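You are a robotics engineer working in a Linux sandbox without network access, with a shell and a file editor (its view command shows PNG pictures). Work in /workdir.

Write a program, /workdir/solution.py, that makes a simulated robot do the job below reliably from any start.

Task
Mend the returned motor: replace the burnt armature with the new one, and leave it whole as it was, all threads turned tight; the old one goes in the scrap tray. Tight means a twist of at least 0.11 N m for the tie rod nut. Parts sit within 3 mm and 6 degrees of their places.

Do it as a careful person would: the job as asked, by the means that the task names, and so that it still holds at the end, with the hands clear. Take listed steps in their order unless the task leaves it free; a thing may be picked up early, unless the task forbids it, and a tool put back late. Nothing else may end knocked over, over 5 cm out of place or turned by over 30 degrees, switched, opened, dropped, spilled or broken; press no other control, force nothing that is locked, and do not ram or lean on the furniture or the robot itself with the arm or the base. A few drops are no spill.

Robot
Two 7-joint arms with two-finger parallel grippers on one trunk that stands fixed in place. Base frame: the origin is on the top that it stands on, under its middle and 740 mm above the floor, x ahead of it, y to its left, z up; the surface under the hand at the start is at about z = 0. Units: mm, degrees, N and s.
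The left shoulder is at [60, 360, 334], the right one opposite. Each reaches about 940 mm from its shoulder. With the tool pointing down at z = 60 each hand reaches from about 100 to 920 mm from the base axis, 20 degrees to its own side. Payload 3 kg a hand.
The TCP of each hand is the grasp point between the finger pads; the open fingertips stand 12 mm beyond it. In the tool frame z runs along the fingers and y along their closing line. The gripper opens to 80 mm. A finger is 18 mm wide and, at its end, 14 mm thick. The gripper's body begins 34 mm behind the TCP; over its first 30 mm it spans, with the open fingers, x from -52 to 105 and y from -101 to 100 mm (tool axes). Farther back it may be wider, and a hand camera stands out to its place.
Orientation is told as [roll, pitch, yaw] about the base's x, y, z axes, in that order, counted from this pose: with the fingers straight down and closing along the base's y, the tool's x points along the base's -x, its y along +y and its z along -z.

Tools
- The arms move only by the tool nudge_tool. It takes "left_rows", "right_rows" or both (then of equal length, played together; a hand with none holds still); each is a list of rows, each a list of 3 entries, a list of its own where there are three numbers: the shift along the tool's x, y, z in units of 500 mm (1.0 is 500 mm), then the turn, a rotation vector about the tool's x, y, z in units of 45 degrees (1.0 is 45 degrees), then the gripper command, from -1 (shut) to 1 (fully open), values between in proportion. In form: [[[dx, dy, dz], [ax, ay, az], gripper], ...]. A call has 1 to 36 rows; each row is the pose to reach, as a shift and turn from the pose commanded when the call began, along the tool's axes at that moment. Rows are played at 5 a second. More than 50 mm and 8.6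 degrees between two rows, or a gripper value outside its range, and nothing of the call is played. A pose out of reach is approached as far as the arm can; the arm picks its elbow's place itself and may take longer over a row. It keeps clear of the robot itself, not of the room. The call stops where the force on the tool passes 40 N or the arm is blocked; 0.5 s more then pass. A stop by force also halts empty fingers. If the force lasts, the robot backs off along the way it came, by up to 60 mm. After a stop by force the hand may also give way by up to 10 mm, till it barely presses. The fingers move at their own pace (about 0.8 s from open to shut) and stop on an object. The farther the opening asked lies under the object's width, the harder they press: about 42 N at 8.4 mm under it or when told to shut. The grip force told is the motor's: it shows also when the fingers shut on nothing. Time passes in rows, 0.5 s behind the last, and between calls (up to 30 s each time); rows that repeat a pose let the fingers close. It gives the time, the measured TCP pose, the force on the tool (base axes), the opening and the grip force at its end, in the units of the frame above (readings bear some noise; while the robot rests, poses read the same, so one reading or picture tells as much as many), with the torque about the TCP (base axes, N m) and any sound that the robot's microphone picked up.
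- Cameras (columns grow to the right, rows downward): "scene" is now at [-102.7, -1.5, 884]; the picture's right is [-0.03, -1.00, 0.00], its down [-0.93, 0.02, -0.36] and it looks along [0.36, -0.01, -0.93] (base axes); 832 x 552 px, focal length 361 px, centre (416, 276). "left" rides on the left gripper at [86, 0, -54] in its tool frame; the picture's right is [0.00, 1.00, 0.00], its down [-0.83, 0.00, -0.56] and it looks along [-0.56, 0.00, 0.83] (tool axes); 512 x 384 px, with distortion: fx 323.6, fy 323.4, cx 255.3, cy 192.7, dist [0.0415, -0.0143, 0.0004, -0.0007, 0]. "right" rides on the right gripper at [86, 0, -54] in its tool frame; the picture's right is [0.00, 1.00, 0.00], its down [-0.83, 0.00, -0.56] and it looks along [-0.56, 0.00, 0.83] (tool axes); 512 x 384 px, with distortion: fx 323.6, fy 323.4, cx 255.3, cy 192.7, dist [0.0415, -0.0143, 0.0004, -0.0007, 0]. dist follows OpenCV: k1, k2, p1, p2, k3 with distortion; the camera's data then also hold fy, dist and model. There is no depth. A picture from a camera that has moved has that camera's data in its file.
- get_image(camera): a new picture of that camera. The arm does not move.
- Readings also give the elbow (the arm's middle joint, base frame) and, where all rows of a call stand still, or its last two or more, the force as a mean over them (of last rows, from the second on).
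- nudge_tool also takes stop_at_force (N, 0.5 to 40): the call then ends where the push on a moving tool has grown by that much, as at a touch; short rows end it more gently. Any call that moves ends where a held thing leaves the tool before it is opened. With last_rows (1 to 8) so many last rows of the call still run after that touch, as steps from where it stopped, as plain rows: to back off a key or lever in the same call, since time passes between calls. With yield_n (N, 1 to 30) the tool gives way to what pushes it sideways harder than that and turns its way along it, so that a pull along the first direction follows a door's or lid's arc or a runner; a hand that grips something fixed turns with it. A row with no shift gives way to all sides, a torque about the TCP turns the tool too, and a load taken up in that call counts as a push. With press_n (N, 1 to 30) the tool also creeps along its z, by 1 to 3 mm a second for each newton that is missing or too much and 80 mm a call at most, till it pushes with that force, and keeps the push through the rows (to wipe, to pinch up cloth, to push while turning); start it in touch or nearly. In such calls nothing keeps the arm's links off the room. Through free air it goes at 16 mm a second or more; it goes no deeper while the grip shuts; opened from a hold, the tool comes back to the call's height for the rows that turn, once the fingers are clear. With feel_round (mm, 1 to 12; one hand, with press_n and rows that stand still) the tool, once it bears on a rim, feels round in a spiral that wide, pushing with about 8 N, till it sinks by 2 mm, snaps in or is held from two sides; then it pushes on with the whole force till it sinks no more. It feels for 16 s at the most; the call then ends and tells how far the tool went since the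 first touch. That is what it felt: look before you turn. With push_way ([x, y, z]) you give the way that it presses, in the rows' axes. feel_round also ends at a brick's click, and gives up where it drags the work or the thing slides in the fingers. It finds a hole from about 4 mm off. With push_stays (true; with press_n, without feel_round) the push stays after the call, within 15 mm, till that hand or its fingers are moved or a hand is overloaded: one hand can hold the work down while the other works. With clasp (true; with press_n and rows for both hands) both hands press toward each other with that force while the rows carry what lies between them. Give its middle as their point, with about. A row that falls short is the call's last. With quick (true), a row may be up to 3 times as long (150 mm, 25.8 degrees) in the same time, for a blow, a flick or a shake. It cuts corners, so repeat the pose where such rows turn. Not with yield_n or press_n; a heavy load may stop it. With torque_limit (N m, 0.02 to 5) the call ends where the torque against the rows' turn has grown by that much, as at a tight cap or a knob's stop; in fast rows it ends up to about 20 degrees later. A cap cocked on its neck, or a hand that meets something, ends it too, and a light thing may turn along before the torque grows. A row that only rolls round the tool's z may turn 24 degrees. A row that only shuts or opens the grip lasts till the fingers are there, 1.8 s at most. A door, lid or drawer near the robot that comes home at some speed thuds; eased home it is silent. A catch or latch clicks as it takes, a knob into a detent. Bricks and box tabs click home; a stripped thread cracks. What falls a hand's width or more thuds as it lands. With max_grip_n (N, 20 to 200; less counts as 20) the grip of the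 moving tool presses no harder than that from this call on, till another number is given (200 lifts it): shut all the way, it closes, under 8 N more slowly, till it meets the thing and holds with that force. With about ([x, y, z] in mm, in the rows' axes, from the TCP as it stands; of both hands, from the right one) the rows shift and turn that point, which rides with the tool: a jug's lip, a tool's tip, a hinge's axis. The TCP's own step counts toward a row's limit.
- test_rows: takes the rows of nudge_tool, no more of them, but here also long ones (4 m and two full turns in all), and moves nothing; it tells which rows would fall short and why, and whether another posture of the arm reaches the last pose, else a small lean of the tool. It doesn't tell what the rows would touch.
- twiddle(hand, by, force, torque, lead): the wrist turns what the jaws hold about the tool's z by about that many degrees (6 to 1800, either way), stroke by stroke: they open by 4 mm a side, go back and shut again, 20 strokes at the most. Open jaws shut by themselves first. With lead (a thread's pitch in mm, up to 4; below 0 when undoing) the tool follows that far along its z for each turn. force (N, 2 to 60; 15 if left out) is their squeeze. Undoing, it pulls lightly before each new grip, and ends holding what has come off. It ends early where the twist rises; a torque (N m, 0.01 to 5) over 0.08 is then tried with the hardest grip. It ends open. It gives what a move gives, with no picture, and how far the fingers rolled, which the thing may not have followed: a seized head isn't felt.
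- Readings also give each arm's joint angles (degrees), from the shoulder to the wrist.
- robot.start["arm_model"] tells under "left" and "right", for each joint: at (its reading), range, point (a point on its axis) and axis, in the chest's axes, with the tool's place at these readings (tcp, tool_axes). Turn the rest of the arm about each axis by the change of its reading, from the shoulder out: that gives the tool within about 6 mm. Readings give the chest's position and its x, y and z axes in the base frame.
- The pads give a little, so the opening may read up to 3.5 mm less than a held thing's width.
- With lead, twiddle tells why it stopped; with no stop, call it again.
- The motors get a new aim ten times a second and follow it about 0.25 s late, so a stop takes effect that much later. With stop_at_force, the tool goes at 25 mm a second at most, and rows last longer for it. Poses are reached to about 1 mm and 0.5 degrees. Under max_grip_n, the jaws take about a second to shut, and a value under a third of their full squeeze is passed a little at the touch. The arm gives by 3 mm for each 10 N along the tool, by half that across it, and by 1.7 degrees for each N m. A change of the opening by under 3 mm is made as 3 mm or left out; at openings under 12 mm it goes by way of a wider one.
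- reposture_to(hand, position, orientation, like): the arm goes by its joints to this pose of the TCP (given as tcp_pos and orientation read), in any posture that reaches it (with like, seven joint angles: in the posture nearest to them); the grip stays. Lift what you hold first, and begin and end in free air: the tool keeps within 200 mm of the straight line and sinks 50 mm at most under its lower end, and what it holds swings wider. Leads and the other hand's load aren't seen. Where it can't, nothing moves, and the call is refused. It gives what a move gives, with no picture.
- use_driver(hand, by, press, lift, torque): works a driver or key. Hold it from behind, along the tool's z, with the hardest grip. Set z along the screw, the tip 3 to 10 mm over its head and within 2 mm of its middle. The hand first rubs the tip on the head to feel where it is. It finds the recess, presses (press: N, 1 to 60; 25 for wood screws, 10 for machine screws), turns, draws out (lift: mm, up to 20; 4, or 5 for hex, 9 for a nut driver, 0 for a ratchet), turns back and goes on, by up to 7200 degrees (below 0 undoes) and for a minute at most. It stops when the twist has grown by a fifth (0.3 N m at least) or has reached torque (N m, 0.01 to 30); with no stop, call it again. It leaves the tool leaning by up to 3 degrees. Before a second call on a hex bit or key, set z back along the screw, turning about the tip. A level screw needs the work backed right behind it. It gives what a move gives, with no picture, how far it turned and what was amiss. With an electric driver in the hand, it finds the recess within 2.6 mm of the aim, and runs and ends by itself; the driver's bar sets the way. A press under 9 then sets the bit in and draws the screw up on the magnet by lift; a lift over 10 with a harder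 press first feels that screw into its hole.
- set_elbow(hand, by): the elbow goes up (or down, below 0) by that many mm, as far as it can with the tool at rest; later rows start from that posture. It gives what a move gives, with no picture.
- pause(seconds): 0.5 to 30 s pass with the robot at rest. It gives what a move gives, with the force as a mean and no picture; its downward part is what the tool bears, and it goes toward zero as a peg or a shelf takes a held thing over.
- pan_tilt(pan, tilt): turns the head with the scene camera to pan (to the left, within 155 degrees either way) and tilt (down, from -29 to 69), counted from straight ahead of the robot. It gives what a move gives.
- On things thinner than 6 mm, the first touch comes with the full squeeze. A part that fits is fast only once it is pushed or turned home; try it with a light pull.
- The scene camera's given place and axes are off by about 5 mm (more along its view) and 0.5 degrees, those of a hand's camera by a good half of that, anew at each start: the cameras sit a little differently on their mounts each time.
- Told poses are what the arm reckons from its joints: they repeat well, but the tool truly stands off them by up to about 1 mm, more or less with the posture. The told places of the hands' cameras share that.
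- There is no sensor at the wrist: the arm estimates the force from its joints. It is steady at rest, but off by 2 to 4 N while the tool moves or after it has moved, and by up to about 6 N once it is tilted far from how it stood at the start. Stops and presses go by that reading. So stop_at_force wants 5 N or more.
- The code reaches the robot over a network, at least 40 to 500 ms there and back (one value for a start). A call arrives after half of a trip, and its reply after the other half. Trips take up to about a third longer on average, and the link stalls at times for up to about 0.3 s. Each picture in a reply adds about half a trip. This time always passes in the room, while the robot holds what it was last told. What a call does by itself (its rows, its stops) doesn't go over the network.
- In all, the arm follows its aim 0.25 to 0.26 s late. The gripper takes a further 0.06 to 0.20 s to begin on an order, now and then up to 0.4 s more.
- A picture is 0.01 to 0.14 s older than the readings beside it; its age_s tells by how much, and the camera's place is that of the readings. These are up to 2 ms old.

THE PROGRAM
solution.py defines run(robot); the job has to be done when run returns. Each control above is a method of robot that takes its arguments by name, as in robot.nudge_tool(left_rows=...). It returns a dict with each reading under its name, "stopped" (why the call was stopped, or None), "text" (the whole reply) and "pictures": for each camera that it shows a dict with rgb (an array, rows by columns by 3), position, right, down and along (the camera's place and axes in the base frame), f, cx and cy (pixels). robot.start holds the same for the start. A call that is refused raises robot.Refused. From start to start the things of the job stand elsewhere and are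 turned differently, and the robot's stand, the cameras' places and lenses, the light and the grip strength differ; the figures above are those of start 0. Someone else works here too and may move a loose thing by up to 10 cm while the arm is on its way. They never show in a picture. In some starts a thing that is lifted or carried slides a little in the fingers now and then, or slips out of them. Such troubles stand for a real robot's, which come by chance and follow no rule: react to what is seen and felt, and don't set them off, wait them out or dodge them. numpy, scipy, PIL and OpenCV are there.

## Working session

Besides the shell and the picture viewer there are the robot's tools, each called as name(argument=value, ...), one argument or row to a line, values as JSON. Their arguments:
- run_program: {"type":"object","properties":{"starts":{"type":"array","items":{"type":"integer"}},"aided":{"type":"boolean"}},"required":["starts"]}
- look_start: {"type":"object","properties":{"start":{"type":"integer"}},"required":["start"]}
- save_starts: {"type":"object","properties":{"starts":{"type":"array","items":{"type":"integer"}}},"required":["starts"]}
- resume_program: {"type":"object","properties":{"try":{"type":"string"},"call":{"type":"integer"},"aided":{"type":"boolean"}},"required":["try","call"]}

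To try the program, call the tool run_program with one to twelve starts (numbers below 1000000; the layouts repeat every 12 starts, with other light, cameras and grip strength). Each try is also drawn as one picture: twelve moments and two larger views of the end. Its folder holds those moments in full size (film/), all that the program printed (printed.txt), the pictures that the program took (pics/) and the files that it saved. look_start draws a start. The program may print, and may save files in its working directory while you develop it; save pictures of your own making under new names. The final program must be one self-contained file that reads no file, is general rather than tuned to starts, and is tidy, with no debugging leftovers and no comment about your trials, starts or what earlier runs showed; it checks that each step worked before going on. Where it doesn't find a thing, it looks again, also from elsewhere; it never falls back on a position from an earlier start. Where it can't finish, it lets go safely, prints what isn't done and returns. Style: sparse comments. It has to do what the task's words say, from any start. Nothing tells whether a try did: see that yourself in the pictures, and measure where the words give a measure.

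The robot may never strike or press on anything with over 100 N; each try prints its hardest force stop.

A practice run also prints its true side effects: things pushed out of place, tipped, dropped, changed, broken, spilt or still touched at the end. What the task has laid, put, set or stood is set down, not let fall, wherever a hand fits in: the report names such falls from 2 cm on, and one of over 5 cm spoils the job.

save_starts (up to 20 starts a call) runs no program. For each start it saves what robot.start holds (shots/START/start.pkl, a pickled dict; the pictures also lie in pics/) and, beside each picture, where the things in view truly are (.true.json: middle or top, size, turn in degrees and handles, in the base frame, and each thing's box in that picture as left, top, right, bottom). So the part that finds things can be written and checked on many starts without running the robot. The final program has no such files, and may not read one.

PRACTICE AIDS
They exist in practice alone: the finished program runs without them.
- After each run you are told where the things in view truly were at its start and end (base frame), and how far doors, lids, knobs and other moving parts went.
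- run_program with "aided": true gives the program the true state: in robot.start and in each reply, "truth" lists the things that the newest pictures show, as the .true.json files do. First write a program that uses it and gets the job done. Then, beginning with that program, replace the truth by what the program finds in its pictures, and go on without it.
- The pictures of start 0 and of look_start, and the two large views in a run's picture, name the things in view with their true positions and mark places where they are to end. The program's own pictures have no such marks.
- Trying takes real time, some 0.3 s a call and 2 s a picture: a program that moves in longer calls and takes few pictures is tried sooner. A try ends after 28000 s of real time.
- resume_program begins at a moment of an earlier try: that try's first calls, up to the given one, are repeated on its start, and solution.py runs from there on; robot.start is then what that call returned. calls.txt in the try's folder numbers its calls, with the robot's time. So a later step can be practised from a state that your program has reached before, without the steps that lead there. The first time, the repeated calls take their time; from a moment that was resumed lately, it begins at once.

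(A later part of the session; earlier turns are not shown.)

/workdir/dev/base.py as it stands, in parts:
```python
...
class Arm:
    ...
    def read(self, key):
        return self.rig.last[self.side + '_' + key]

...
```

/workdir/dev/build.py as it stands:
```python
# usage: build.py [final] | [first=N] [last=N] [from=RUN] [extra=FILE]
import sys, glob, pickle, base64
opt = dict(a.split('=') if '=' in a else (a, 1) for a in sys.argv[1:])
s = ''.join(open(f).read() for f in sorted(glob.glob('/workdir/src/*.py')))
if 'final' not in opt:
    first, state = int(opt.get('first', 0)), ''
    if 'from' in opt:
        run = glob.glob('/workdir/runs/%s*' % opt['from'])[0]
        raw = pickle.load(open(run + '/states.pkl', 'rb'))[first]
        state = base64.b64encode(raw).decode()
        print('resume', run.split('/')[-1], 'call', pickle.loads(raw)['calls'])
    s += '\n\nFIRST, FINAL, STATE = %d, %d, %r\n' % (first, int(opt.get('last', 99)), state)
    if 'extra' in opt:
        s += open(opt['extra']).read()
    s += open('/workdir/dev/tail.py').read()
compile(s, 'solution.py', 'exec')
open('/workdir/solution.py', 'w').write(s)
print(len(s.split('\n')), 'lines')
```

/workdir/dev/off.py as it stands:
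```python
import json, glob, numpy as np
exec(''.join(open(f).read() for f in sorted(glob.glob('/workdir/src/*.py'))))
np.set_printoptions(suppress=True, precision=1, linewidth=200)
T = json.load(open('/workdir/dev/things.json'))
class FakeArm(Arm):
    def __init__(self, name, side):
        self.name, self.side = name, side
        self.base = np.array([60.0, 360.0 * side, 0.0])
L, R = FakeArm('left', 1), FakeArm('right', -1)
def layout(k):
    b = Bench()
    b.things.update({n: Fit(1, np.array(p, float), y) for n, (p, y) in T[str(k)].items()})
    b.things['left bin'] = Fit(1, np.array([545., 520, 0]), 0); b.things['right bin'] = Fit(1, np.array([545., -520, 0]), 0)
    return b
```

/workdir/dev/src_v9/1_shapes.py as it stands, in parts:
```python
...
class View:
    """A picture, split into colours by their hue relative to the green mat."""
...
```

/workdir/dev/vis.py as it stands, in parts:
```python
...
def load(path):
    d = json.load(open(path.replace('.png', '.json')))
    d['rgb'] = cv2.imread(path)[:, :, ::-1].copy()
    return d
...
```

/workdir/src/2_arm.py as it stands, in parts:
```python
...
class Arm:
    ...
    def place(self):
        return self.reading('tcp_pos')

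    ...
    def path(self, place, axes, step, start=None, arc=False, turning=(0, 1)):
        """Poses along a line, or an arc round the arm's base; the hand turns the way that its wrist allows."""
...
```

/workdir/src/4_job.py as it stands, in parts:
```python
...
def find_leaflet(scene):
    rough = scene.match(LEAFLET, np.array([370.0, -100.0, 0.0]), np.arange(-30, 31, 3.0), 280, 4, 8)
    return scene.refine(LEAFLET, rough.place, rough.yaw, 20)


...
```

```bash
cd /workdir && awk '$1>=578 && $1<=910 {print $3}' runs/061_start184/calls.txt | uniq -c | head -30;  awk '$1>=578 && $1<=910 && $3!="test_rows"' runs/061_start184/calls.txt; grep -n "STOP\|odd" runs/061_start184/log.txt | sed -n 1,400p | cut -c1-330 | awk 'NR<4 || NR%40==0' | head -20
```

```text
    333 s
578 1210.0 s nudge_tool
579 1211.2 s nudge_tool
580 1213.1 s nudge_tool
581 1213.2 s test_rows
582 1214.2 s test_rows
583 1214.4 s test_rows
584 1214.5 s test_rows
585 1214.6 s test_rows
586 1214.8 s test_rows
587 1214.9 s test_rows
588 1215.0 s test_rows
589 1215.1 s test_rows
590 1215.2 s test_rows
591 1215.3 s test_rows
592 1215.6 s test_rows
593 1215.8 s test_rows
594 1215.9 s test_rows
595 1216.1 s test_rows
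596 1216.2 s test_rows
597 1216.3 s test_rows
598 1216.5 s test_rows
599 1216.6 s test_rows
600 1216.7 s test_rows
601 1216.8 s test_rows
602 1217.1 s test_rows
603 1217.2 s test_rows
604 1217.3 s test_rows
605 1217.5 s test_rows
606 1217.7 s test_rows
607 1217.8 s test_rows
608 1217.9 s test_rows
609 1218.1 s test_rows
610 1218.2 s test_rows
611 1218.3 s test_rows
612 1218.5 s test_rows
613 1218.7 s test_rows
614 1218.8 s test_rows
615 1218.9 s test_rows
616 1219.0 s test_rows
617 1219.1 s test_rows
618 1219.3 s test_rows
619 1219.4 s test_rows
620 1219.5 s test_rows
621 1219.7 s test_rows
622 1219.9 s test_rows
623 1220.0 s test_rows
624 1220.2 s test_rows
625 1220.3 s test_rows
626 1220.4 s test_rows
627 1220.6 s test_rows
628 1220.7 s test_rows
629 1220.8 s test_rows
630 1221.0 s test_rows
631 1221.1 s test_rows
632 1221.5 s test_rows
633 1221.6 s test_rows
634 1221.7 s test_rows
635 1221.9 s test_rows
636 1222.0 s test_rows
637 1222.2 s test_rows
638 1222.3 s test_rows
639 1222.5 s test_rows
640 1222.6 s test_rows
641 1222.7 s test_rows
642 1223.0 s test_rows
643 1223.1 s test_rows
644 1223.2 s test_rows
645 1223.3 s test_rows
646 1223.5 s test_rows
647 1223.6 s test_rows
648 1223.7 s test_rows
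649 1223.8 s test_rows
650 1224.0 s test_rows
651 1224.1 s test_rows
652 1224.3 s test_rows
653 1224.5 s test_rows
654 1224.6 s test_rows
655 1224.7 s test_rows
656 1224.8 s test_rows
657 1225.0 s test_rows
658 1225.1 s test_rows
659 1225.2 s test_rows
660 1225.3 s test_rows
661 1225.5 s test_rows
662 1225.7 s test_rows
663 1225.9 s test_rows
664 1226.0 s test_rows
665 1226.1 s test_rows
666 1226.2 s test_rows
667 1226.4 s test_rows
668 1226.5 s test_rows
669 1226.6 s test_rows
670 1226.7 s test_rows
671 1226.9 s test_rows
672 1227.1 s test_rows
673 1227.3 s test_rows
674 1227.4 s test_rows
675 1227.5 s test_rows
676 1227.6 s test_rows
677 1227.8 s test_rows
678 1227.9 s test_rows
679 1228.0 s test_rows
680 1228.1 s test_rows
681 1228.3 s test_rows
682 1228.5 s test_rows
683 1228.6 s test_rows
684 1228.8 s test_rows
685 1228.9 s test_rows
686 1229.0 s test_rows
687 1229.2 s test_rows
688 1229.3 s test_rows
689 1229.4 s test_rows
690 1229.5 s test_rows
691 1229.6 s test_rows
692 1229.9 s test_rows
693 1230.0 s test_rows
694 1230.2 s test_rows
695 1230.3 s test_rows
696 1230.4 s test_rows
697 1230.6 s test_rows
698 1230.7 s test_rows
699 1230.8 s test_rows
700 1230.9 s test_rows
701 1231.1 s test_rows
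702 1231.3 s test_rows
703 1231.5 s test_rows
704 1231.6 s test_rows
705 1231.7 s test_rows
706 1231.8 s test_rows
707 1232.0 s test_rows
708 1232.1 s test_rows
709 1232.2 s test_rows
710 1232.3 s test_rows
711 1232.4 s test_rows
712 1232.8 s test_rows
713 1232.9 s test_rows
714 1233.0 s test_rows
715 1233.1 s test_rows
716 1233.3 s test_rows
717 1233.4 s test_rows
718 1233.5 s test_rows
719 1233.7 s test_rows
720 1233.9 s test_rows
721 1234.0 s test_rows
722 1234.3 s test_rows
723 1234.4 s test_rows
724 1234.5 s test_rows
725 1234.7 s test_rows
726 1234.8 s test_rows
727 1234.9 s test_rows
728 1235.1 s test_rows
729 1235.2 s test_rows
730 1235.3 s test_rows
731 1235.4 s test_rows
732 1235.7 s test_rows
733 1235.8 s test_rows
734 1236.0 s test_rows
735 1236.1 s test_rows
736 1236.2 s test_rows
737 1236.3 s test_rows
738 1236.5 s test_rows
739 1236.6 s test_rows
740 1236.7 s test_rows
741 1236.8 s test_rows
742 1237.1 s test_rows
743 1237.2 s test_rows
744 1237.3 s test_rows
745 1237.5 s test_rows
746 1237.6 s test_rows
747 1237.7 s test_rows
748 1237.8 s test_rows
749 1238.0 s test_rows
750 1238.1 s test_rows
751 1238.2 s test_rows
752 1238.5 s test_rows
753 1238.6 s test_rows
754 1238.8 s test_rows
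755 1238.9 s test_rows
756 1239.0 s test_rows
757 1239.1 s test_rows
758 1239.3 s test_rows
759 1239.4 s test_rows
760 1239.5 s test_rows
761 1239.7 s test_rows
762 1240.0 s test_rows
763 1240.1 s test_rows
764 1240.2 s test_rows
765 1240.3 s test_rows
766 1240.5 s test_rows
767 1240.6 s test_rows
768 1240.7 s test_rows
769 1240.8 s test_rows
770 1241.0 s test_rows
771 1241.1 s test_rows
772 1241.3 s test_rows
773 1241.5 s test_rows
774 1241.6 s test_rows
775 1241.7 s test_rows
776 1241.8 s test_rows
777 1242.1 s test_rows
778 1242.2 s test_rows
779 1242.3 s test_rows
780 1242.4 s test_rows
781 1242.5 s test_rows
782 1242.9 s test_rows
783 1243.0 s test_rows
784 1243.1 s test_rows
785 1243.2 s test_rows
786 1243.4 s test_rows
787 1243.5 s test_rows
788 1243.6 s test_rows
789 1243.7 s test_rows
790 1243.9 s test_rows
791 1244.0 s test_rows
792 1244.3 s test_rows
793 1244.4 s test_rows
794 1244.5 s test_rows
795 1244.7 s test_rows
796 1244.8 s test_rows
797 1244.9 s test_rows
798 1245.0 s test_rows
799 1245.1 s test_rows
800 1245.3 s test_rows
801 1245.4 s test_rows
802 1245.6 s test_rows
803 1245.8 s test_rows
804 1245.9 s test_rows
805 1246.0 s test_rows
806 1246.1 s test_rows
807 1246.2 s test_rows
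808 1246.4 s test_rows
809 1246.5 s test_rows
810 1246.6 s test_rows
811 1246.8 s test_rows
812 1247.0 s test_rows
813 1247.1 s test_rows
814 1247.3 s test_rows
815 1247.4 s test_rows
816 1247.5 s test_rows
817 1247.7 s test_rows
818 1247.8 s test_rows
819 1247.9 s test_rows
820 1248.0 s test_rows
821 1248.2 s test_rows
822 1248.5 s test_rows
823 1248.7 s test_rows
824 1248.8 s test_rows
825 1248.9 s test_rows
826 1249.1 s test_rows
827 1249.2 s test_rows
828 1249.3 s test_rows
829 1249.5 s test_rows
830 1249.6 s test_rows
831 1249.7 s test_rows
832 1250.0 s test_rows
833 1250.1 s test_rows
834 1250.2 s test_rows
835 1250.4 s test_rows
836 1250.5 s test_rows
837 1250.7 s test_rows
838 1250.8 s test_rows
839 1250.9 s test_rows
840 1251.0 s test_rows
841 1251.2 s test_rows
842 1251.5 s test_rows
843 1251.6 s test_rows
844 1251.7 s test_rows
845 1251.9 s test_rows
846 1252.0 s test_rows
847 1252.1 s test_rows
848 1252.2 s test_rows
849 1252.4 s test_rows
850 1252.5 s test_rows
851 1252.6 s test_rows
852 1253.0 s test_rows
853 1253.1 s test_rows
854 1253.2 s test_rows
855 1253.3 s test_rows
856 1253.5 s test_rows
857 1253.6 s test_rows
858 1253.7 s test_rows
859 1253.9 s test_rows
860 1254.0 s test_rows
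861 1254.1 s test_rows
862 1254.4 s test_rows
863 1254.5 s test_rows
864 1254.6 s test_rows
865 1254.8 s test_rows
866 1254.9 s test_rows
867 1255.0 s test_rows
868 1255.2 s test_rows
869 1255.3 s test_rows
870 1255.4 s test_rows
871 1255.5 s test_rows
872 1255.8 s test_rows
873 1255.9 s test_rows
874 1256.0 s test_rows
875 1256.2 s test_rows
876 1256.3 s test_rows
877 1256.4 s test_rows
878 1256.5 s test_rows
879 1256.7 s test_rows
880 1256.8 s test_rows
881 1256.9 s test_rows
882 1257.0 s test_rows
883 1257.3 s test_rows
884 1257.4 s test_rows
885 1257.5 s test_rows
886 1257.7 s test_rows
887 1257.8 s test_rows
888 1257.9 s test_rows
889 1258.0 s test_rows
890 1258.1 s test_rows
891 1258.3 s test_rows
892 1258.4 s test_rows
893 1259.6 s nudge_tool
894 1259.7 s test_rows
895 1259.9 s test_rows
896 1260.0 s test_rows
897 1261.6 s nudge_tool
898 1264.4 s nudge_tool
899 1264.6 s test_rows
900 1265.8 s test_rows
901 1265.9 s test_rows
902 1266.0 s test_rows
903 1266.3 s test_rows
904 1274.1 s nudge_tool
905 1274.9 s nudge_tool
906 1279.6 s nudge_tool
907 1280.7 s nudge_tool
908 1282.3 s nudge_tool
909 1282.5 s test_rows
910 1287.4 s nudge_tool
92:       odd #569 {'left hand would fall short': 'row 17, 18 (row 17: the arm would meet the other arm; short by 6.0 mm and 0.0 degrees; another posture of the arm reaches the last pose)'}
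93:       odd #570 {'left hand would fall short': 'row 16, 17, 18, 19 (row 16: the arm would meet the other arm; short by 4.0 mm and 0.0 degrees; another posture of the arm reaches the last pose)'}
97:        odd #574 {'left hand would fall short': 'row 17, 18 (row 17: the arm would meet the other arm; short by 6.0 mm and 0.0 degrees; another posture of the arm reaches the last pose)'}
145:        odd #616 {'left hand would fall short': 'row 2, 3, 4, 5, 6, 7, 8, 9 (row 2: the arm would meet the other arm; short by 4.0 mm and 0.0 degrees; another posture of the arm reaches the last pose)'}
189:        odd #656 {'left hand would fall short': 'row 2, 3, 4, 5, 6, 7, 8, 9, 10 (row 2: the arm would meet the other arm; short by 4.0 mm and 0.0 degrees; another posture of the arm reaches the last pose)'}
233:        odd #696 {'left hand would fall short': 'row 2, 3, 4, 5, 6 (row 2: the arm would meet the other arm; short by 29.0 mm and 0.0 degrees; another posture of the arm reaches the last pose)'}
277:        odd #736 {'left hand would fall short': 'row 2, 3, 4, 5, 6 (row 2: the arm would meet the other arm; short by 29.0 mm and 0.0 degrees; another posture of the arm reaches the last pose)'}
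321:        odd #776 {'left hand would fall short': 'row 1, 2, 3, 4, 5 (row 1: the arm would meet the other arm; short by 4.0 mm and 0.0 degrees; another posture of the arm reaches the last pose)'}
365:        odd #816 {'left hand would fall short': 'row 1, 2, 3, 4, 5, 6 (row 1: the arm would meet the other arm; short by 6.0 mm and 0.0 degrees; another posture of the arm reaches the last pose)'}
409:        odd #856 {'left hand would fall short': 'row 1, 2, 3, 4, 5, 6, 28 (row 1: the arm would meet the other arm; short by 6.0 mm and 0.0 degrees; another posture of the arm reaches the last pose)'}
469:        STOP #906 nudge_tool stopped in row 19 (left hand): the force on the tool changed by as much as was asked; the commanded pose now lies on the row's line, as far along as t
```

```bash
cd /workdir; cp -r src dev/src_v10; python dev/build.py final; python -m pyflakes solution.py 2>&1 | head; awk 'length>124' solution.py | wc -l; grep -n "open(\|print(\|import " solution.py; python -c "import ast,sys;ast.parse(open('solution.py').read())"
```

```text
1699 lines
python3.13: No module named pyflakes
2
7:from collections import namedtuple
8:from functools import partial
9:from itertools import chain, product
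11:import cv2
12:import numpy as np
13:from scipy.spatial.transform import Rotation
82:def footprint(length, width):
720:        outline = footprint(length, width)
768:        return (np.vstack([footprint(length, width) for length, width, _ in self.BULK[arm.load]]) - site) @ axes
1663:                print(f'Trouble in "{what}": {mishap}')
1677:                print(f'Trouble in letting go: {mishap}')
1696:            print('Not done:', ', '.join(what for what, _ in steps[count:]))
1698:    print('The motor is mended and the burnt armature is in the scrap tray.')
```

run_program(
  starts=[192,193,194,195,196,197,198,199,200,201,202,203],
)

```text
start 192: the program ran to its end; ended at 1887 s after 1013 calls; force stops 0; side effects: none; picture: runs/062_start192/film.png
truly, at the start (base frame, mm): motor housing middle [210.0, 0.0, 76.0], turned -90.0 degrees; new armature middle [131.0, -195.0, 15.0], turned -110.0 degrees; brush ring middle [210.0, 0.0, 82.0], turned -90.0 degrees; end shield middle [210.0, 0.0, 101.0], turned -90.0 degrees; tie rod nut middle [210.0, 31.0, 122.0], turned -90.0 degrees; tie rod nut middle [210.0, -31.0, 122.0], turned -90.0 degrees; scrap tray top [304.0, 300.0, 4.0], turned -63.0 degrees; returned motor leaflet middle [400.0, -90.0, 133.0], turned -89.0 degrees; parts bin middle [545.0, 520.0, 35.0], turned -90.0 degrees
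truly, at the end (base frame, mm): motor housing middle [210.0, 0.0, 76.0], turned -91.0 degrees; new armature middle [210.0, -1.0, 64.0], turned 47.0 degrees; brush ring middle [210.0, -1.0, 82.0], turned 89.0 degrees; end shield middle [209.0, -1.0, 101.0], turned -91.0 degrees; tie rod nut middle [211.0, 31.0, 122.0], turned -116.0 degrees; tie rod nut middle [209.0, -31.0, 122.0], turned -83.0 degrees; burnt armature middle [309.0, 300.0, 19.0], turned 47.0 degrees; scrap tray top [304.0, 300.0, 4.0], turned -63.0 degrees
Trouble in "lay the new armature ready": the armature seems to have moved
Trouble in "take off the ring": the ring sticks on the shaft
Trouble in "fit the ring": the ring does not go home
The motor is mended and the burnt armature is in the scrap tray.

start 193: the program ran to its end; ended at 1821 s after 840 calls; force stops 0; side effects: none; picture: runs/062_start193/film.png
truly, at the start (base frame, mm): motor housing middle [210.0, -150.0, 76.0], turned -90.0 degrees; new armature middle [317.0, -256.0, 15.0], turned 134.0 degrees; brush ring middle [210.0, -150.0, 82.0], turned -90.0 degrees; end shield middle [210.0, -150.0, 101.0], turned -90.0 degrees; tie rod nut middle [210.0, -119.0, 122.0], turned -90.0 degrees; tie rod nut middle [210.0, -181.0, 122.0], turned -90.0 degrees; scrap tray top [251.0, 192.0, 4.0], turned -104.0 degrees; returned motor leaflet middle [504.0, -189.0, 133.0], turned -86.0 degrees; parts bin middle [545.0, -670.0, 35.0], turned -90.0 degrees
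truly, at the end (base frame, mm): motor housing middle [210.0, -150.0, 76.0], turned -90.0 degrees; new armature middle [210.0, -151.0, 64.0], turned -166.0 degrees; brush ring middle [209.0, -151.0, 82.0], turned -90.0 degrees; end shield middle [209.0, -151.0, 101.0], turned -90.0 degrees; tie rod nut middle [209.0, -119.0, 122.0], turned -70.0 degrees; tie rod nut middle [210.0, -181.0, 122.0], turned -70.0 degrees; burnt armature middle [256.0, 190.0, 19.0], turned -15.0 degrees; scrap tray top [251.0, 192.0, 4.0], turned -104.0 degrees
The motor is mended and the burnt armature is in the scrap tray.

start 194: the program ran to its end; ended at 1512 s after 715 calls; force stops 0; side effects: none; picture: runs/062_start194/film.png
truly, at the start (base frame, mm): motor housing middle [210.0, -150.0, 76.0], turned -90.0 degrees; new armature middle [332.0, -263.0, 15.0], turned 130.0 degrees; brush ring middle [210.0, -150.0, 82.0], turned -90.0 degrees; end shield middle [210.0, -150.0, 101.0], turned -90.0 degrees; tie rod nut middle [210.0, -119.0, 122.0], turned -90.0 degrees; tie rod nut middle [210.0, -181.0, 122.0], turned -90.0 degrees; scrap tray top [204.0, 197.0, 4.0], turned -124.0 degrees; returned motor leaflet middle [501.0, -91.0, 133.0], turned -91.0 degrees
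truly, at the end (base frame, mm): motor housing middle [210.0, -150.0, 76.0], turned -89.0 degrees; new armature middle [210.0, -151.0, 64.0], turned -141.0 degrees; brush ring middle [210.0, -151.0, 82.0], turned -90.0 degrees; end shield middle [210.0, -151.0, 101.0], turned -89.0 degrees; tie rod nut middle [210.0, -119.0, 122.0], turned -66.0 degrees; tie rod nut middle [211.0, -181.0, 122.0], turned -58.0 degrees; burnt armature middle [204.0, 197.0, 19.0], turned 153.0 degrees; scrap tray top [204.0, 197.0, 4.0], turned -124.0 degrees
Trouble in "take out the old armature": the right hand closed to 43 mm on a thing of 30 mm
The motor is mended and the burnt armature is in the scrap tray.

start 195: the program ran to its end; ended at 1172 s after 550 calls; force stops 0; side effects: none; picture: runs/062_start195/film.png
truly, at the start (base frame, mm): motor housing middle [210.0, -150.0, 76.0], turned -90.0 degrees; new armature middle [324.0, -341.0, 15.0], turned -110.0 degrees; brush ring middle [210.0, -150.0, 82.0], turned -90.0 degrees; end shield middle [210.0, -150.0, 101.0], turned -90.0 degrees; tie rod nut middle [210.0, -119.0, 122.0], turned -90.0 degrees; tie rod nut middle [210.0, -181.0, 122.0], turned -90.0 degrees; scrap tray top [216.0, 120.0, 4.0], turned -80.0 degrees; returned motor leaflet middle [493.0, -195.0, 133.0], turned -88.0 degrees; parts bin middle [545.0, -670.0, 35.0], turned -90.0 degrees
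truly, at the end (base frame, mm): motor housing middle [210.0, -151.0, 76.0], turned -90.0 degrees; new armature middle [387.0, 137.0, 15.0], turned -84.0 degrees; brush ring middle [336.0, -67.0, 6.0], turned 0.0 degrees; brass spacer middle [330.0, 5.0, 4.0], turned -29.0 degrees; rear bearing middle [267.0, -6.0, 4.0], turned -90.0 degrees; end shield middle [329.0, -234.0, 14.0], turned 0.0 degrees; tie rod nut middle [304.0, -138.0, 7.0], turned 102.0 degrees; tie rod nut middle [208.0, -30.0, 7.0], turned -153.0 degrees; burnt armature middle [225.0, 120.0, 19.0], turned 11.0 degrees; scrap tray top [216.0, 120.0, 4.0], turned -80.0 degrees
Trouble in "fit the armature": the right hand has no room at the armature
Trouble in "fit the armature": the right hand has no room at the armature
Trouble in "fit the armature": the right hand has no room at the armature
Trouble in "fit the armature": the right hand has no room at the armature
Trouble in "fit the armature": the right hand has no room at the armature
Trouble in "fit the armature": the right hand has no room at the armature
Trouble in "fit the armature": the right hand has no room at the armature
Trouble in "fit the armature": the right hand has no room at the armature
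Trouble in "fit the armature": the right hand has no room at the armature
Trouble in "fit the armature": the right hand has no room at the armature
Not done: fit the armature, fit the ring, fit the spacer, fit the bearing, fit the shield, fit the first nut, fit the second nut, tighten the nuts, check the motor

start 196: the program ran to its end; ended at 1619 s after 770 calls; force stops 0; side effects: none; picture: runs/062_start196/film.png
truly, at the start (base frame, mm): motor housing middle [210.0, -150.0, 76.0], turned -90.0 degrees; new armature middle [95.0, -142.0, 15.0], turned -74.0 degrees; brush ring middle [210.0, -150.0, 82.0], turned -90.0 degrees; end shield middle [210.0, -150.0, 101.0], turned -90.0 degrees; tie rod nut middle [210.0, -119.0, 122.0], turned -90.0 degrees; tie rod nut middle [210.0, -181.0, 122.0], turned -90.0 degrees; scrap tray top [246.0, 179.0, 4.0], turned -76.0 degrees; returned motor leaflet middle [461.0, -218.0, 133.0], turned -74.0 degrees; parts bin middle [545.0, -670.0, 35.0], turned -90.0 degrees
truly, at the end (base frame, mm): motor housing middle [210.0, -150.0, 76.0], turned -91.0 degrees; new armature middle [210.0, -149.0, 64.0], turned -167.0 degrees; brush ring middle [210.0, -149.0, 82.0], turned -91.0 degrees; end shield middle [210.0, -149.0, 101.0], turned -91.0 degrees; tie rod nut middle [210.0, -119.0, 122.0], turned -112.0 degrees; tie rod nut middle [209.0, -181.0, 122.0], turned -74.0 degrees; burnt armature middle [244.0, 181.0, 19.0], turned -166.0 degrees; scrap tray top [246.0, 179.0, 4.0], turned -76.0 degrees
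The motor is mended and the burnt armature is in the scrap tray.

start 197: the program ran to its end; ended at 1614 s after 759 calls; force stops 0; side effects: none; picture: runs/062_start197/film.png
truly, at the start (base frame, mm): motor housing middle [210.0, -150.0, 76.0], turned -90.0 degrees; new armature middle [340.0, -311.0, 15.0], turned 48.0 degrees; brush ring middle [210.0, -150.0, 82.0], turned -90.0 degrees; end shield middle [210.0, -150.0, 101.0], turned -90.0 degrees; tie rod nut middle [210.0, -119.0, 122.0], turned -90.0 degrees; tie rod nut middle [210.0, -181.0, 122.0], turned -90.0 degrees; scrap tray top [158.0, 88.0, 4.0], turned -89.0 degrees; returned motor leaflet middle [510.0, -77.0, 133.0], turned -93.0 degrees
truly, at the end (base frame, mm): motor housing middle [210.0, -150.0, 76.0], turned -90.0 degrees; new armature middle [210.0, -149.0, 64.0], turned 168.0 degrees; brush ring middle [210.0, -149.0, 82.0], turned -90.0 degrees; end shield middle [210.0, -149.0, 101.0], turned -90.0 degrees; tie rod nut middle [210.0, -119.0, 122.0], turned -63.0 degrees; tie rod nut middle [210.0, -181.0, 122.0], turned -57.0 degrees; burnt armature middle [168.0, 86.0, 19.0], turned 1.0 degrees; scrap tray top [158.0, 88.0, 4.0], turned -89.0 degrees
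Trouble in "lay the new armature ready": the armature seems to have moved
The motor is mended and the burnt armature is in the scrap tray.

start 198: the program ran to its end; ended at 1765 s after 740 calls; force stops 0; side effects: none; picture: runs/062_start198/film.png
truly, at the start (base frame, mm): motor housing middle [210.0, -150.0, 76.0], turned -90.0 degrees; new armature middle [275.0, -271.0, 15.0], turned 137.0 degrees; brush ring middle [210.0, -150.0, 82.0], turned -90.0 degrees; end shield middle [210.0, -150.0, 101.0], turned -90.0 degrees; tie rod nut middle [210.0, -119.0, 122.0], turned -90.0 degrees; tie rod nut middle [210.0, -181.0, 122.0], turned -90.0 degrees; scrap tray top [181.0, 173.0, 4.0], turned -105.0 degrees; returned motor leaflet middle [491.0, -31.0, 133.0], turned -86.0 degrees; parts bin middle [545.0, -670.0, 35.0], turned -90.0 degrees
truly, at the end (base frame, mm): motor housing middle [209.0, -150.0, 76.0], turned -90.0 degrees; new armature middle [210.0, -151.0, 64.0], turned -168.0 degrees; brush ring middle [210.0, -151.0, 82.0], turned -90.0 degrees; end shield middle [209.0, -151.0, 101.0], turned -90.0 degrees; tie rod nut middle [209.0, -119.0, 122.0], turned -104.0 degrees; tie rod nut middle [210.0, -181.0, 122.0], turned -65.0 degrees; burnt armature middle [180.0, 154.0, 19.0], turned -22.0 degrees; scrap tray top [181.0, 173.0, 4.0], turned -105.0 degrees
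The motor is mended and the burnt armature is in the scrap tray.

start 199: the program ran to its end; ended at 1876 s after 798 calls; force stops 0; side effects: none; picture: runs/062_start199/film.png
truly, at the start (base frame, mm): motor housing middle [210.0, 50.0, 76.0], turned -90.0 degrees; new armature middle [236.0, -38.0, 15.0], turned -162.0 degrees; brush ring middle [210.0, 50.0, 82.0], turned -90.0 degrees; end shield middle [210.0, 50.0, 101.0], turned -90.0 degrees; tie rod nut middle [210.0, 81.0, 122.0], turned -90.0 degrees; tie rod nut middle [210.0, 19.0, 122.0], turned -90.0 degrees; scrap tray top [321.0, 361.0, 4.0], turned -87.0 degrees; returned motor leaflet middle [457.0, -4.0, 133.0], turned -78.0 degrees; parts bin middle [545.0, 570.0, 35.0], turned -90.0 degrees; scrap tray middle [321.0, 361.0, 15.0], turned -87.0 degrees
truly, at the end (base frame, mm): motor housing middle [210.0, 50.0, 76.0], turned -90.0 degrees; new armature middle [210.0, 50.0, 64.0], turned -113.0 degrees; brush ring middle [210.0, 51.0, 82.0], turned -90.0 degrees; end shield middle [209.0, 51.0, 101.0], turned -91.0 degrees; tie rod nut middle [209.0, 81.0, 122.0], turned -73.0 degrees; tie rod nut middle [210.0, 19.0, 122.0], turned -57.0 degrees; burnt armature middle [321.0, 365.0, 19.0], turned 143.0 degrees; scrap tray top [321.0, 361.0, 4.0], turned -87.0 degrees
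Trouble in "fit the bearing": the bearing slipped out of the left hand
The motor is mended and the burnt armature is in the scrap tray.

start 200: the program ran to its end; ended at 1707 s after 807 calls; force stops 0; side effects: none; picture: runs/062_start200/film.png
truly, at the start (base frame, mm): motor housing middle [210.0, -150.0, 76.0], turned -90.0 degrees; new armature middle [276.0, -41.0, 15.0], turned -62.0 degrees; brush ring middle [210.0, -150.0, 82.0], turned -90.0 degrees; end shield middle [210.0, -150.0, 101.0], turned -90.0 degrees; tie rod nut middle [210.0, -119.0, 122.0], turned -90.0 degrees; tie rod nut middle [210.0, -181.0, 122.0], turned -90.0 degrees; scrap tray top [254.0, 181.0, 4.0], turned -68.0 degrees; returned motor leaflet middle [471.0, -270.0, 133.0], turned -78.0 degrees; scrap tray middle [254.0, 181.0, 15.0], turned -68.0 degrees; parts bin middle [545.0, -670.0, 35.0], turned -90.0 degrees
truly, at the end (base frame, mm): motor housing middle [210.0, -150.0, 76.0], turned -89.0 degrees; new armature middle [210.0, -151.0, 64.0], turned -139.0 degrees; brush ring middle [210.0, -151.0, 82.0], turned 90.0 degrees; end shield middle [209.0, -151.0, 101.0], turned -90.0 degrees; tie rod nut middle [210.0, -119.0, 122.0], turned -97.0 degrees; tie rod nut middle [210.0, -181.0, 122.0], turned -62.0 degrees; burnt armature middle [257.0, 180.0, 19.0], turned -36.0 degrees; scrap tray top [254.0, 181.0, 4.0], turned -68.0 degrees
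The motor is mended and the burnt armature is in the scrap tray.

start 201: the program ran to its end; ended at 2179 s after 882 calls; force stops 0; side effects: none; picture: runs/062_start201/film.png
truly, at the start (base frame, mm): motor housing middle [210.0, -150.0, 76.0], turned -90.0 degrees; new armature middle [244.0, -267.0, 15.0], turned -96.0 degrees; brush ring middle [210.0, -150.0, 82.0], turned -90.0 degrees; end shield middle [210.0, -150.0, 101.0], turned -90.0 degrees; tie rod nut middle [210.0, -119.0, 122.0], turned -90.0 degrees; tie rod nut middle [210.0, -181.0, 122.0], turned -90.0 degrees; scrap tray top [177.0, 139.0, 4.0], turned -106.0 degrees; returned motor leaflet middle [472.0, -79.0, 133.0], turned -81.0 degrees; scrap tray middle [177.0, 139.0, 15.0], turned -106.0 degrees
truly, at the end (base frame, mm): motor housing middle [210.0, -150.0, 76.0], turned -90.0 degrees; new armature middle [209.0, -151.0, 64.0], turned 166.0 degrees; brush ring middle [209.0, -151.0, 82.0], turned -91.0 degrees; end shield middle [209.0, -151.0, 101.0], turned -91.0 degrees; tie rod nut middle [210.0, -119.0, 122.0], turned -94.0 degrees; tie rod nut middle [210.0, -181.0, 122.0], turned -42.0 degrees; burnt armature middle [176.0, 139.0, 19.0], turned 164.0 degrees; scrap tray top [177.0, 139.0, 4.0], turned -106.0 degrees
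Trouble in "take off the shield": the shield slipped out of the left hand
Trouble in "take off the spacer": the spacer slipped out of the left hand
Trouble in "fit the second nut": the second nut slipped out of the left hand
The motor is mended and the burnt armature is in the scrap tray.

start 202: the program ran to its end; ended at 1799 s after 872 calls; force stops 0; side effects: none; picture: runs/062_start202/film.png
truly, at the start (base frame, mm): motor housing middle [210.0, -150.0, 76.0], turned -90.0 degrees; new armature middle [99.0, -171.0, 15.0], turned 165.0 degrees; brush ring middle [210.0, -150.0, 82.0], turned -90.0 degrees; end shield middle [210.0, -150.0, 101.0], turned -90.0 degrees; tie rod nut middle [210.0, -119.0, 122.0], turned -90.0 degrees; tie rod nut middle [210.0, -181.0, 122.0], turned -90.0 degrees; scrap tray top [203.0, 109.0, 4.0], turned -98.0 degrees; parts bin middle [545.0, -670.0, 35.0], turned -90.0 degrees; returned motor leaflet middle [447.0, -253.0, 133.0], turned -96.0 degrees; scrap tray middle [203.0, 109.0, 15.0], turned -98.0 degrees
truly, at the end (base frame, mm): motor housing middle [210.0, -150.0, 76.0], turned -90.0 degrees; brush ring middle [211.0, -149.0, 82.0], turned -90.0 degrees; end shield middle [211.0, -150.0, 102.0], turned -90.0 degrees; tie rod nut middle [486.0, -17.0, 7.0], turned 38.0 degrees; tie rod nut middle [306.0, 78.0, 7.0], turned 99.0 degrees; burnt armature middle [200.0, 109.0, 19.0], turned 171.0 degrees; scrap tray top [203.0, 109.0, 4.0], turned -98.0 degrees
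Trouble in "fit the first nut": the first nut slipped out of the left hand
Trouble in "fit the first nut": the first nut slipped out of the left hand
Trouble in "fit the first nut": the right hand has no room at the first nut
Trouble in "fit the first nut": the right hand has no room at the first nut
Trouble in "fit the first nut": the right hand has no room at the first nut
Trouble in "fit the first nut": the right hand has no room at the first nut
Trouble in "fit the first nut": the right hand has no room at the first nut
Trouble in "fit the first nut": the right hand has no room at the first nut
Trouble in "fit the first nut": the right hand has no room at the first nut
Trouble in "fit the first nut": the right hand has no room at the first nut
Not done: fit the first nut, fit the second nut, tighten the nuts, check the motor

start 203: the program ran to its end; ended at 1616 s after 697 calls; force stops 0; side effects: none; picture: runs/062_start203/film.png
truly, at the start (base frame, mm): motor housing middle [210.0, -50.0, 76.0], turned -90.0 degrees; new armature middle [299.0, -141.0, 15.0], turned 100.0 degrees; brush ring middle [210.0, -50.0, 82.0], turned -90.0 degrees; end shield middle [210.0, -50.0, 101.0], turned -90.0 degrees; tie rod nut middle [210.0, -19.0, 122.0], turned -90.0 degrees; tie rod nut middle [210.0, -81.0, 122.0], turned -90.0 degrees; scrap tray top [135.0, 157.0, 4.0], turned -77.0 degrees; returned motor leaflet middle [522.0, 32.0, 133.0], turned -89.0 degrees; parts bin middle [545.0, -570.0, 35.0], turned -90.0 degrees
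truly, at the end (base frame, mm): motor housing middle [210.0, -50.0, 76.0], turned -89.0 degrees; new armature middle [210.0, -50.0, 64.0], turned 24.0 degrees; brush ring middle [210.0, -50.0, 82.0], turned -89.0 degrees; end shield middle [210.0, -51.0, 101.0], turned -89.0 degrees; tie rod nut middle [210.0, -19.0, 122.0], turned -61.0 degrees; tie rod nut middle [211.0, -81.0, 122.0], turned -57.0 degrees; burnt armature middle [128.0, 153.0, 19.0], turned -166.0 degrees; scrap tray top [135.0, 157.0, 4.0], turned -77.0 degrees
The motor is mended and the burnt armature is in the scrap tray.
```

```bash
cd /workdir; cat > dev/t1.py <<'E'
import sys, pickle; sys.path.insert(0,'dev')
from vis import load
from off import *
for r in sorted(glob.glob('runs/062*')):
    out = []
    for f in sorted(glob.glob(r + '/pics/*_scene.png'))[1:6]:
        fit = find_leaflet(View(load(f)))
        out.append('%s %.2f %s %.0f' % (f.split('/')[-1][:3], fit.score, fit.place[:2].round(), fit.yaw))
    print(r[5:], ' | '.join(out))
E
python dev/t1.py; ls runs/062_start195/pics/*.png | xargs -n1 basename | tr '\n' ' '
```

```text
062_start192 012 0.40 [310. -89.] 1 | 409 0.46 [331. -73.] -1 | 428 0.46 [331. -73.] -1
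062_start193 013 0.55 [ 396. -201.] 4 | 355 0.55 [ 396. -201.] 4 | 374 0.55 [ 396. -201.] 4
062_start194 013 0.51 [428. -94.] -1 | 367 0.51 [428. -94.] -1 | 386 0.51 [428. -94.] -1
062_start195 013 0.52 [ 402. -195.] 1 | 357 0.51 [163.  -2.] 3 | 373 0.51 [163.  -2.] 3 | 379 0.51 [163.  -2.] 3 | 398 0.51 [163.  -2.] 3
062_start196 013 0.54 [ 376. -244.] 15 | 355 0.54 [ 376. -244.] 15 | 375 0.54 [ 376. -244.] 15
062_start197 013 0.55 [414. -68.] -3 | 378 0.55 [414. -68.] -3 | 397 0.55 [414. -68.] -3
062_start198 013 0.55 [387. -40.] 4 | 364 0.54 [387. -40.] 4 | 383 0.54 [387. -40.] 4
062_start199 013 0.52 [361. -18.] 12 | 364 0.52 [362. -19.] 12 | 387 0.52 [362. -19.] 12
062_start200 013 0.54 [ 379. -301.] 11 | 357 0.54 [ 379. -301.] 11 | 376 0.54 [ 379. -301.] 11
062_start201 013 0.52 [370. -94.] 9 | 068 0.52 [370. -94.] 9 | 085 0.52 [370. -94.] 9 | 399 0.52 [370. -95.] 9 | 414 0.52 [370. -95.] 9
062_start202 013 0.53 [ 354. -253.] -7 | 357 0.53 [ 355. -252.] -7 | 376 0.53 [ 355. -252.] -7 | 753 0.53 [ 354. -253.] -7 | 759 0.53 [ 354. -253.] -7
062_start203 012 0.52 [439.  28.] 2 | 323 0.52 [439.  28.] 1 | 345 0.51 [439.  28.] 2
000_left.png 000_right.png 000_scene.png 013_scene.png 019_left.png 022_left.png 026_left.png 030_left.png 034_left.png 041_left.png 058_left.png 063_left.png 338_right.png 343_right.png 352_right.png 357_scene.png 362_left.png 365_left.png 368_left.png 373_scene.png 379_scene.png 384_left.png 387_left.png 390_left.png 398_scene.png 404_scene.png 409_left.png 412_left.png 415_left.png 424_scene.png 430_scene.png 435_left.png 438_left.png 441_left.png 448_scene.png 454_scene.png 459_left.png 462_left.png 465_left.png 473_scene.png 479_scene.png 484_left.png 487_left.png 490_left.png 498_scene.png 504_scene.png 509_left.png 512_left.png 515_left.png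 522_scene.png 528_scene.png 533_left.png 536_left.png 539_left.png 547_scene.png 553_scene.png 558_left.png 561_left.png 564_left.png 569_scene.png 575_scene.png 580_left.png 583_left.png 586_left.png 594_scene.png 600_scene.png 
```

View /workdir/runs/062_start195/film.png

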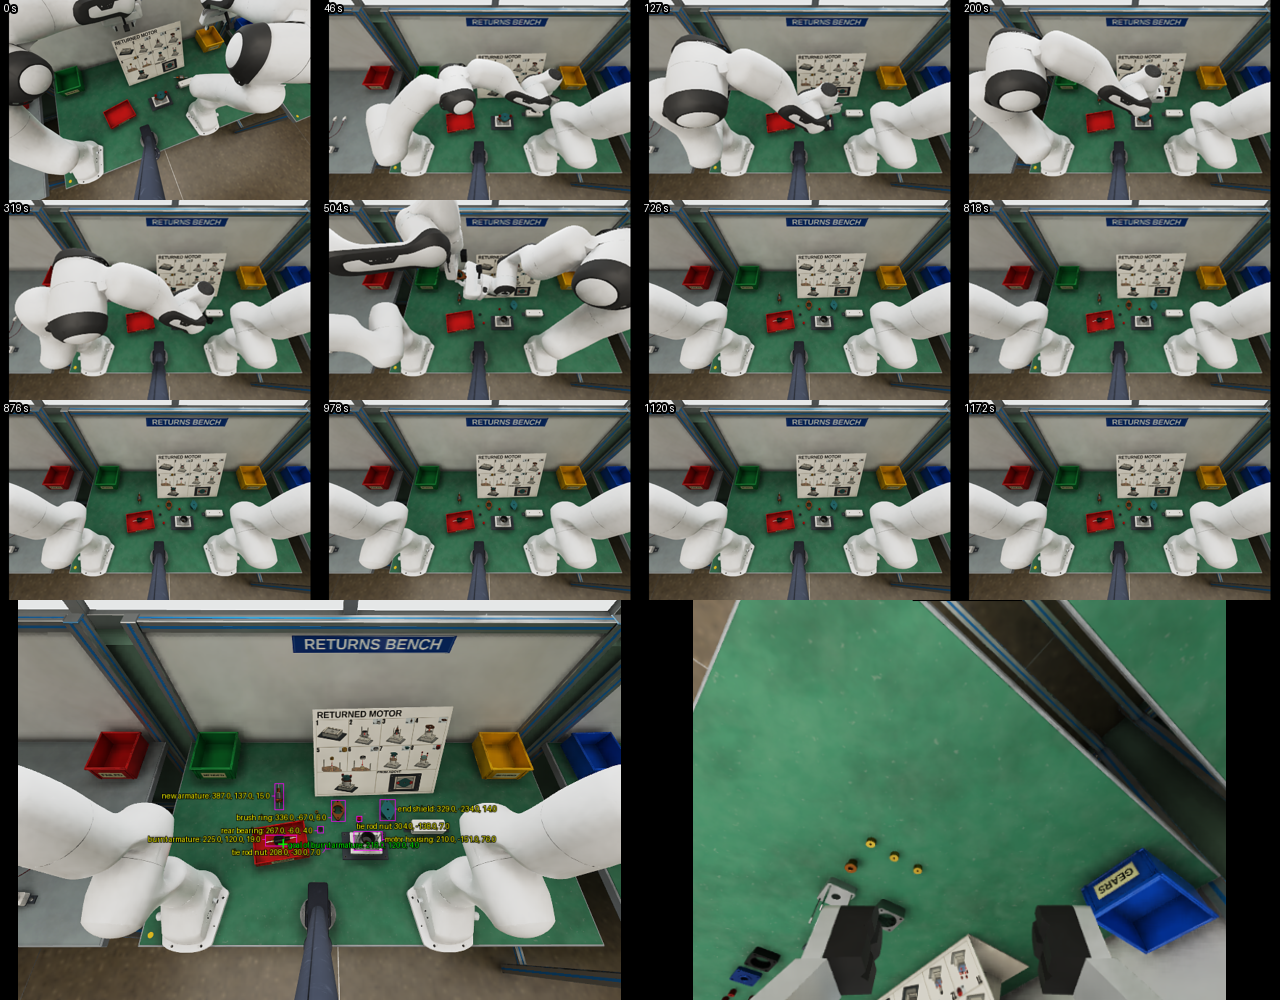

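```bash
cd /workdir && python - <<'E'
from PIL import Image
fs=['runs/062_start192/pics/012_scene.png','runs/062_start192/pics/409_scene.png','runs/062_start202/pics/753_scene.png']
W=Image.new('RGB',(1800,560))
for i,f in enumerate(fs): W.paste(Image.open(f).crop((330,100,630,380)).resize((600,560),Image.LANCZOS),(600*i,0))
W.save('dev/t.png')
E
ls runs/062_start202/pics/*.png | xargs -n1 basename | tail -75 | head -40 | tr '\n' ' '; ls runs/062_start192/pics/*.png | xargs -n1 basename | head -40 | tr '\n' ' '
```

```text
528_left.png 531_left.png 534_left.png 540_left.png 564_left.png 567_left.png 570_left.png 574_left.png 580_left.png 603_left.png 606_left.png 609_left.png 612_left.png 618_left.png 627_left.png 630_left.png 633_left.png 636_left.png 637_left.png 640_left.png 643_left.png 648_left.png 651_left.png 652_left.png 675_left.png 680_left.png 683_left.png 684_left.png 702_left.png 705_left.png 708_left.png 709_left.png 727_left.png 730_left.png 733_left.png 739_left.png 742_left.png 745_left.png 753_scene.png 759_scene.png 000_left.png 000_right.png 000_scene.png 012_scene.png 018_left.png 021_left.png 025_left.png 029_left.png 035_left.png 042_left.png 046_left.png 050_left.png 055_left.png 062_left.png 083_left.png 087_left.png 1072_left.png 1075_left.png 386_right.png 391_right.png 403_right.png 409_scene.png 414_left.png 417_left.png 420_left.png 423_left.png 428_scene.png 434_right.png 490_left.png 493_left.png 496_left.png 499_left.png 505_left.png 519_left.png 523_left.png 529_left.png 569_left.png 572_left.png 575_left.png 578_left.png xargs: basename: terminated by signal 13
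```

View /workdir/dev/t.png

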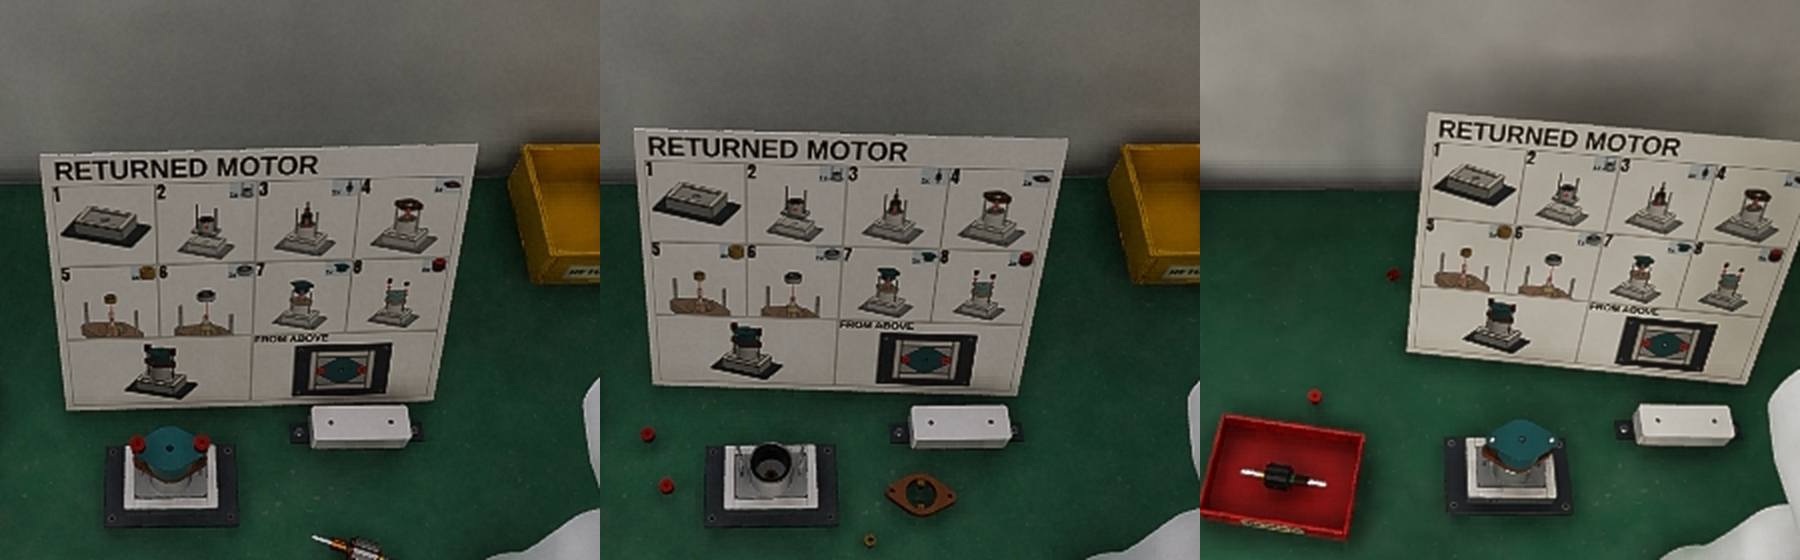

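```bash
cd /workdir && python - <<'E'
from PIL import Image, ImageDraw
import glob
fs=sorted(glob.glob('runs/062_start192/film/*.png'))[1:9]
W=Image.new('RGB',(1600,720))
for i,f in enumerate(fs):
    im=Image.open(f); s=im.width/640
    im=im.crop((int(200*s),int(70*s),int(480*s),int(322*s))).resize((400,360),Image.LANCZOS); ImageDraw.Draw(im).text((3,3),f.split('/')[-1],fill=(255,255,0)); W.paste(im,(400*(i%4),360*(i//4)))
W.save('dev/t.png')
E
for r in runs/0{47_start168,53_start180}; do grep "truth returned\|spot_for ->" $r/log.txt | cut -c1-100; done
```

```text
        truth returned motor leaflet [400.0, -90.0, 133.0] yaw -89.0 tilt 0
    < spot_for -> Fit(5.38 [460. 318.   0.] 30.0) 
  < spot_for -> Fit(4.58 [ 184. -138.    0.] 210.0) 
  < spot_for -> Fit(-2.09 [352. 462.   0.] 0.0) 
   < spot_for -> Fit(9.29 [208. 114.   0.] 270.0) 
   < spot_for -> Fit(4.67 [268. 138.   0.] 330.0) 
   < spot_for -> Fit(-2.09 [352. 462.   0.] 0.0) 
   < spot_for -> Fit(-0.78 [448. 258.   0.] 330.0) 
   < spot_for -> Fit(0.99 [ 148. -102.    0.] 270.0) 
   < spot_for -> Fit(0.82 [ 184. -150.    0.] 210.0) 
        truth returned motor leaflet [400.0, -90.0, 133.0] yaw -89.0 tilt 0
    < spot_for -> Fit(5.83 [460. 306.   0.] 30.0) 
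  < spot_for -> Fit(4.57 [ 184. -138.    0.] 210.0) 
  < spot_for -> Fit(-1.97 [376. 450.   0.] 0.0) 
   < spot_for -> Fit(5.96 [208. 114.   0.] 270.0) 
   < spot_for -> Fit(1.86 [268. 150.   0.] 330.0) 
   < spot_for -> Fit(-1.97 [376. 450.   0.] 0.0) 
   < spot_for -> Fit(-0.43 [388. 378.   0.] 60.0) 
   < spot_for -> Fit(0.98 [ 148. -102.    0.] 270.0) 
   < spot_for -> Fit(1.92 [ 196. -150.    0.] 120.0) 
    < spot_for -> Fit(5.34 [ 220. -150.    0.] 0.0) 
```

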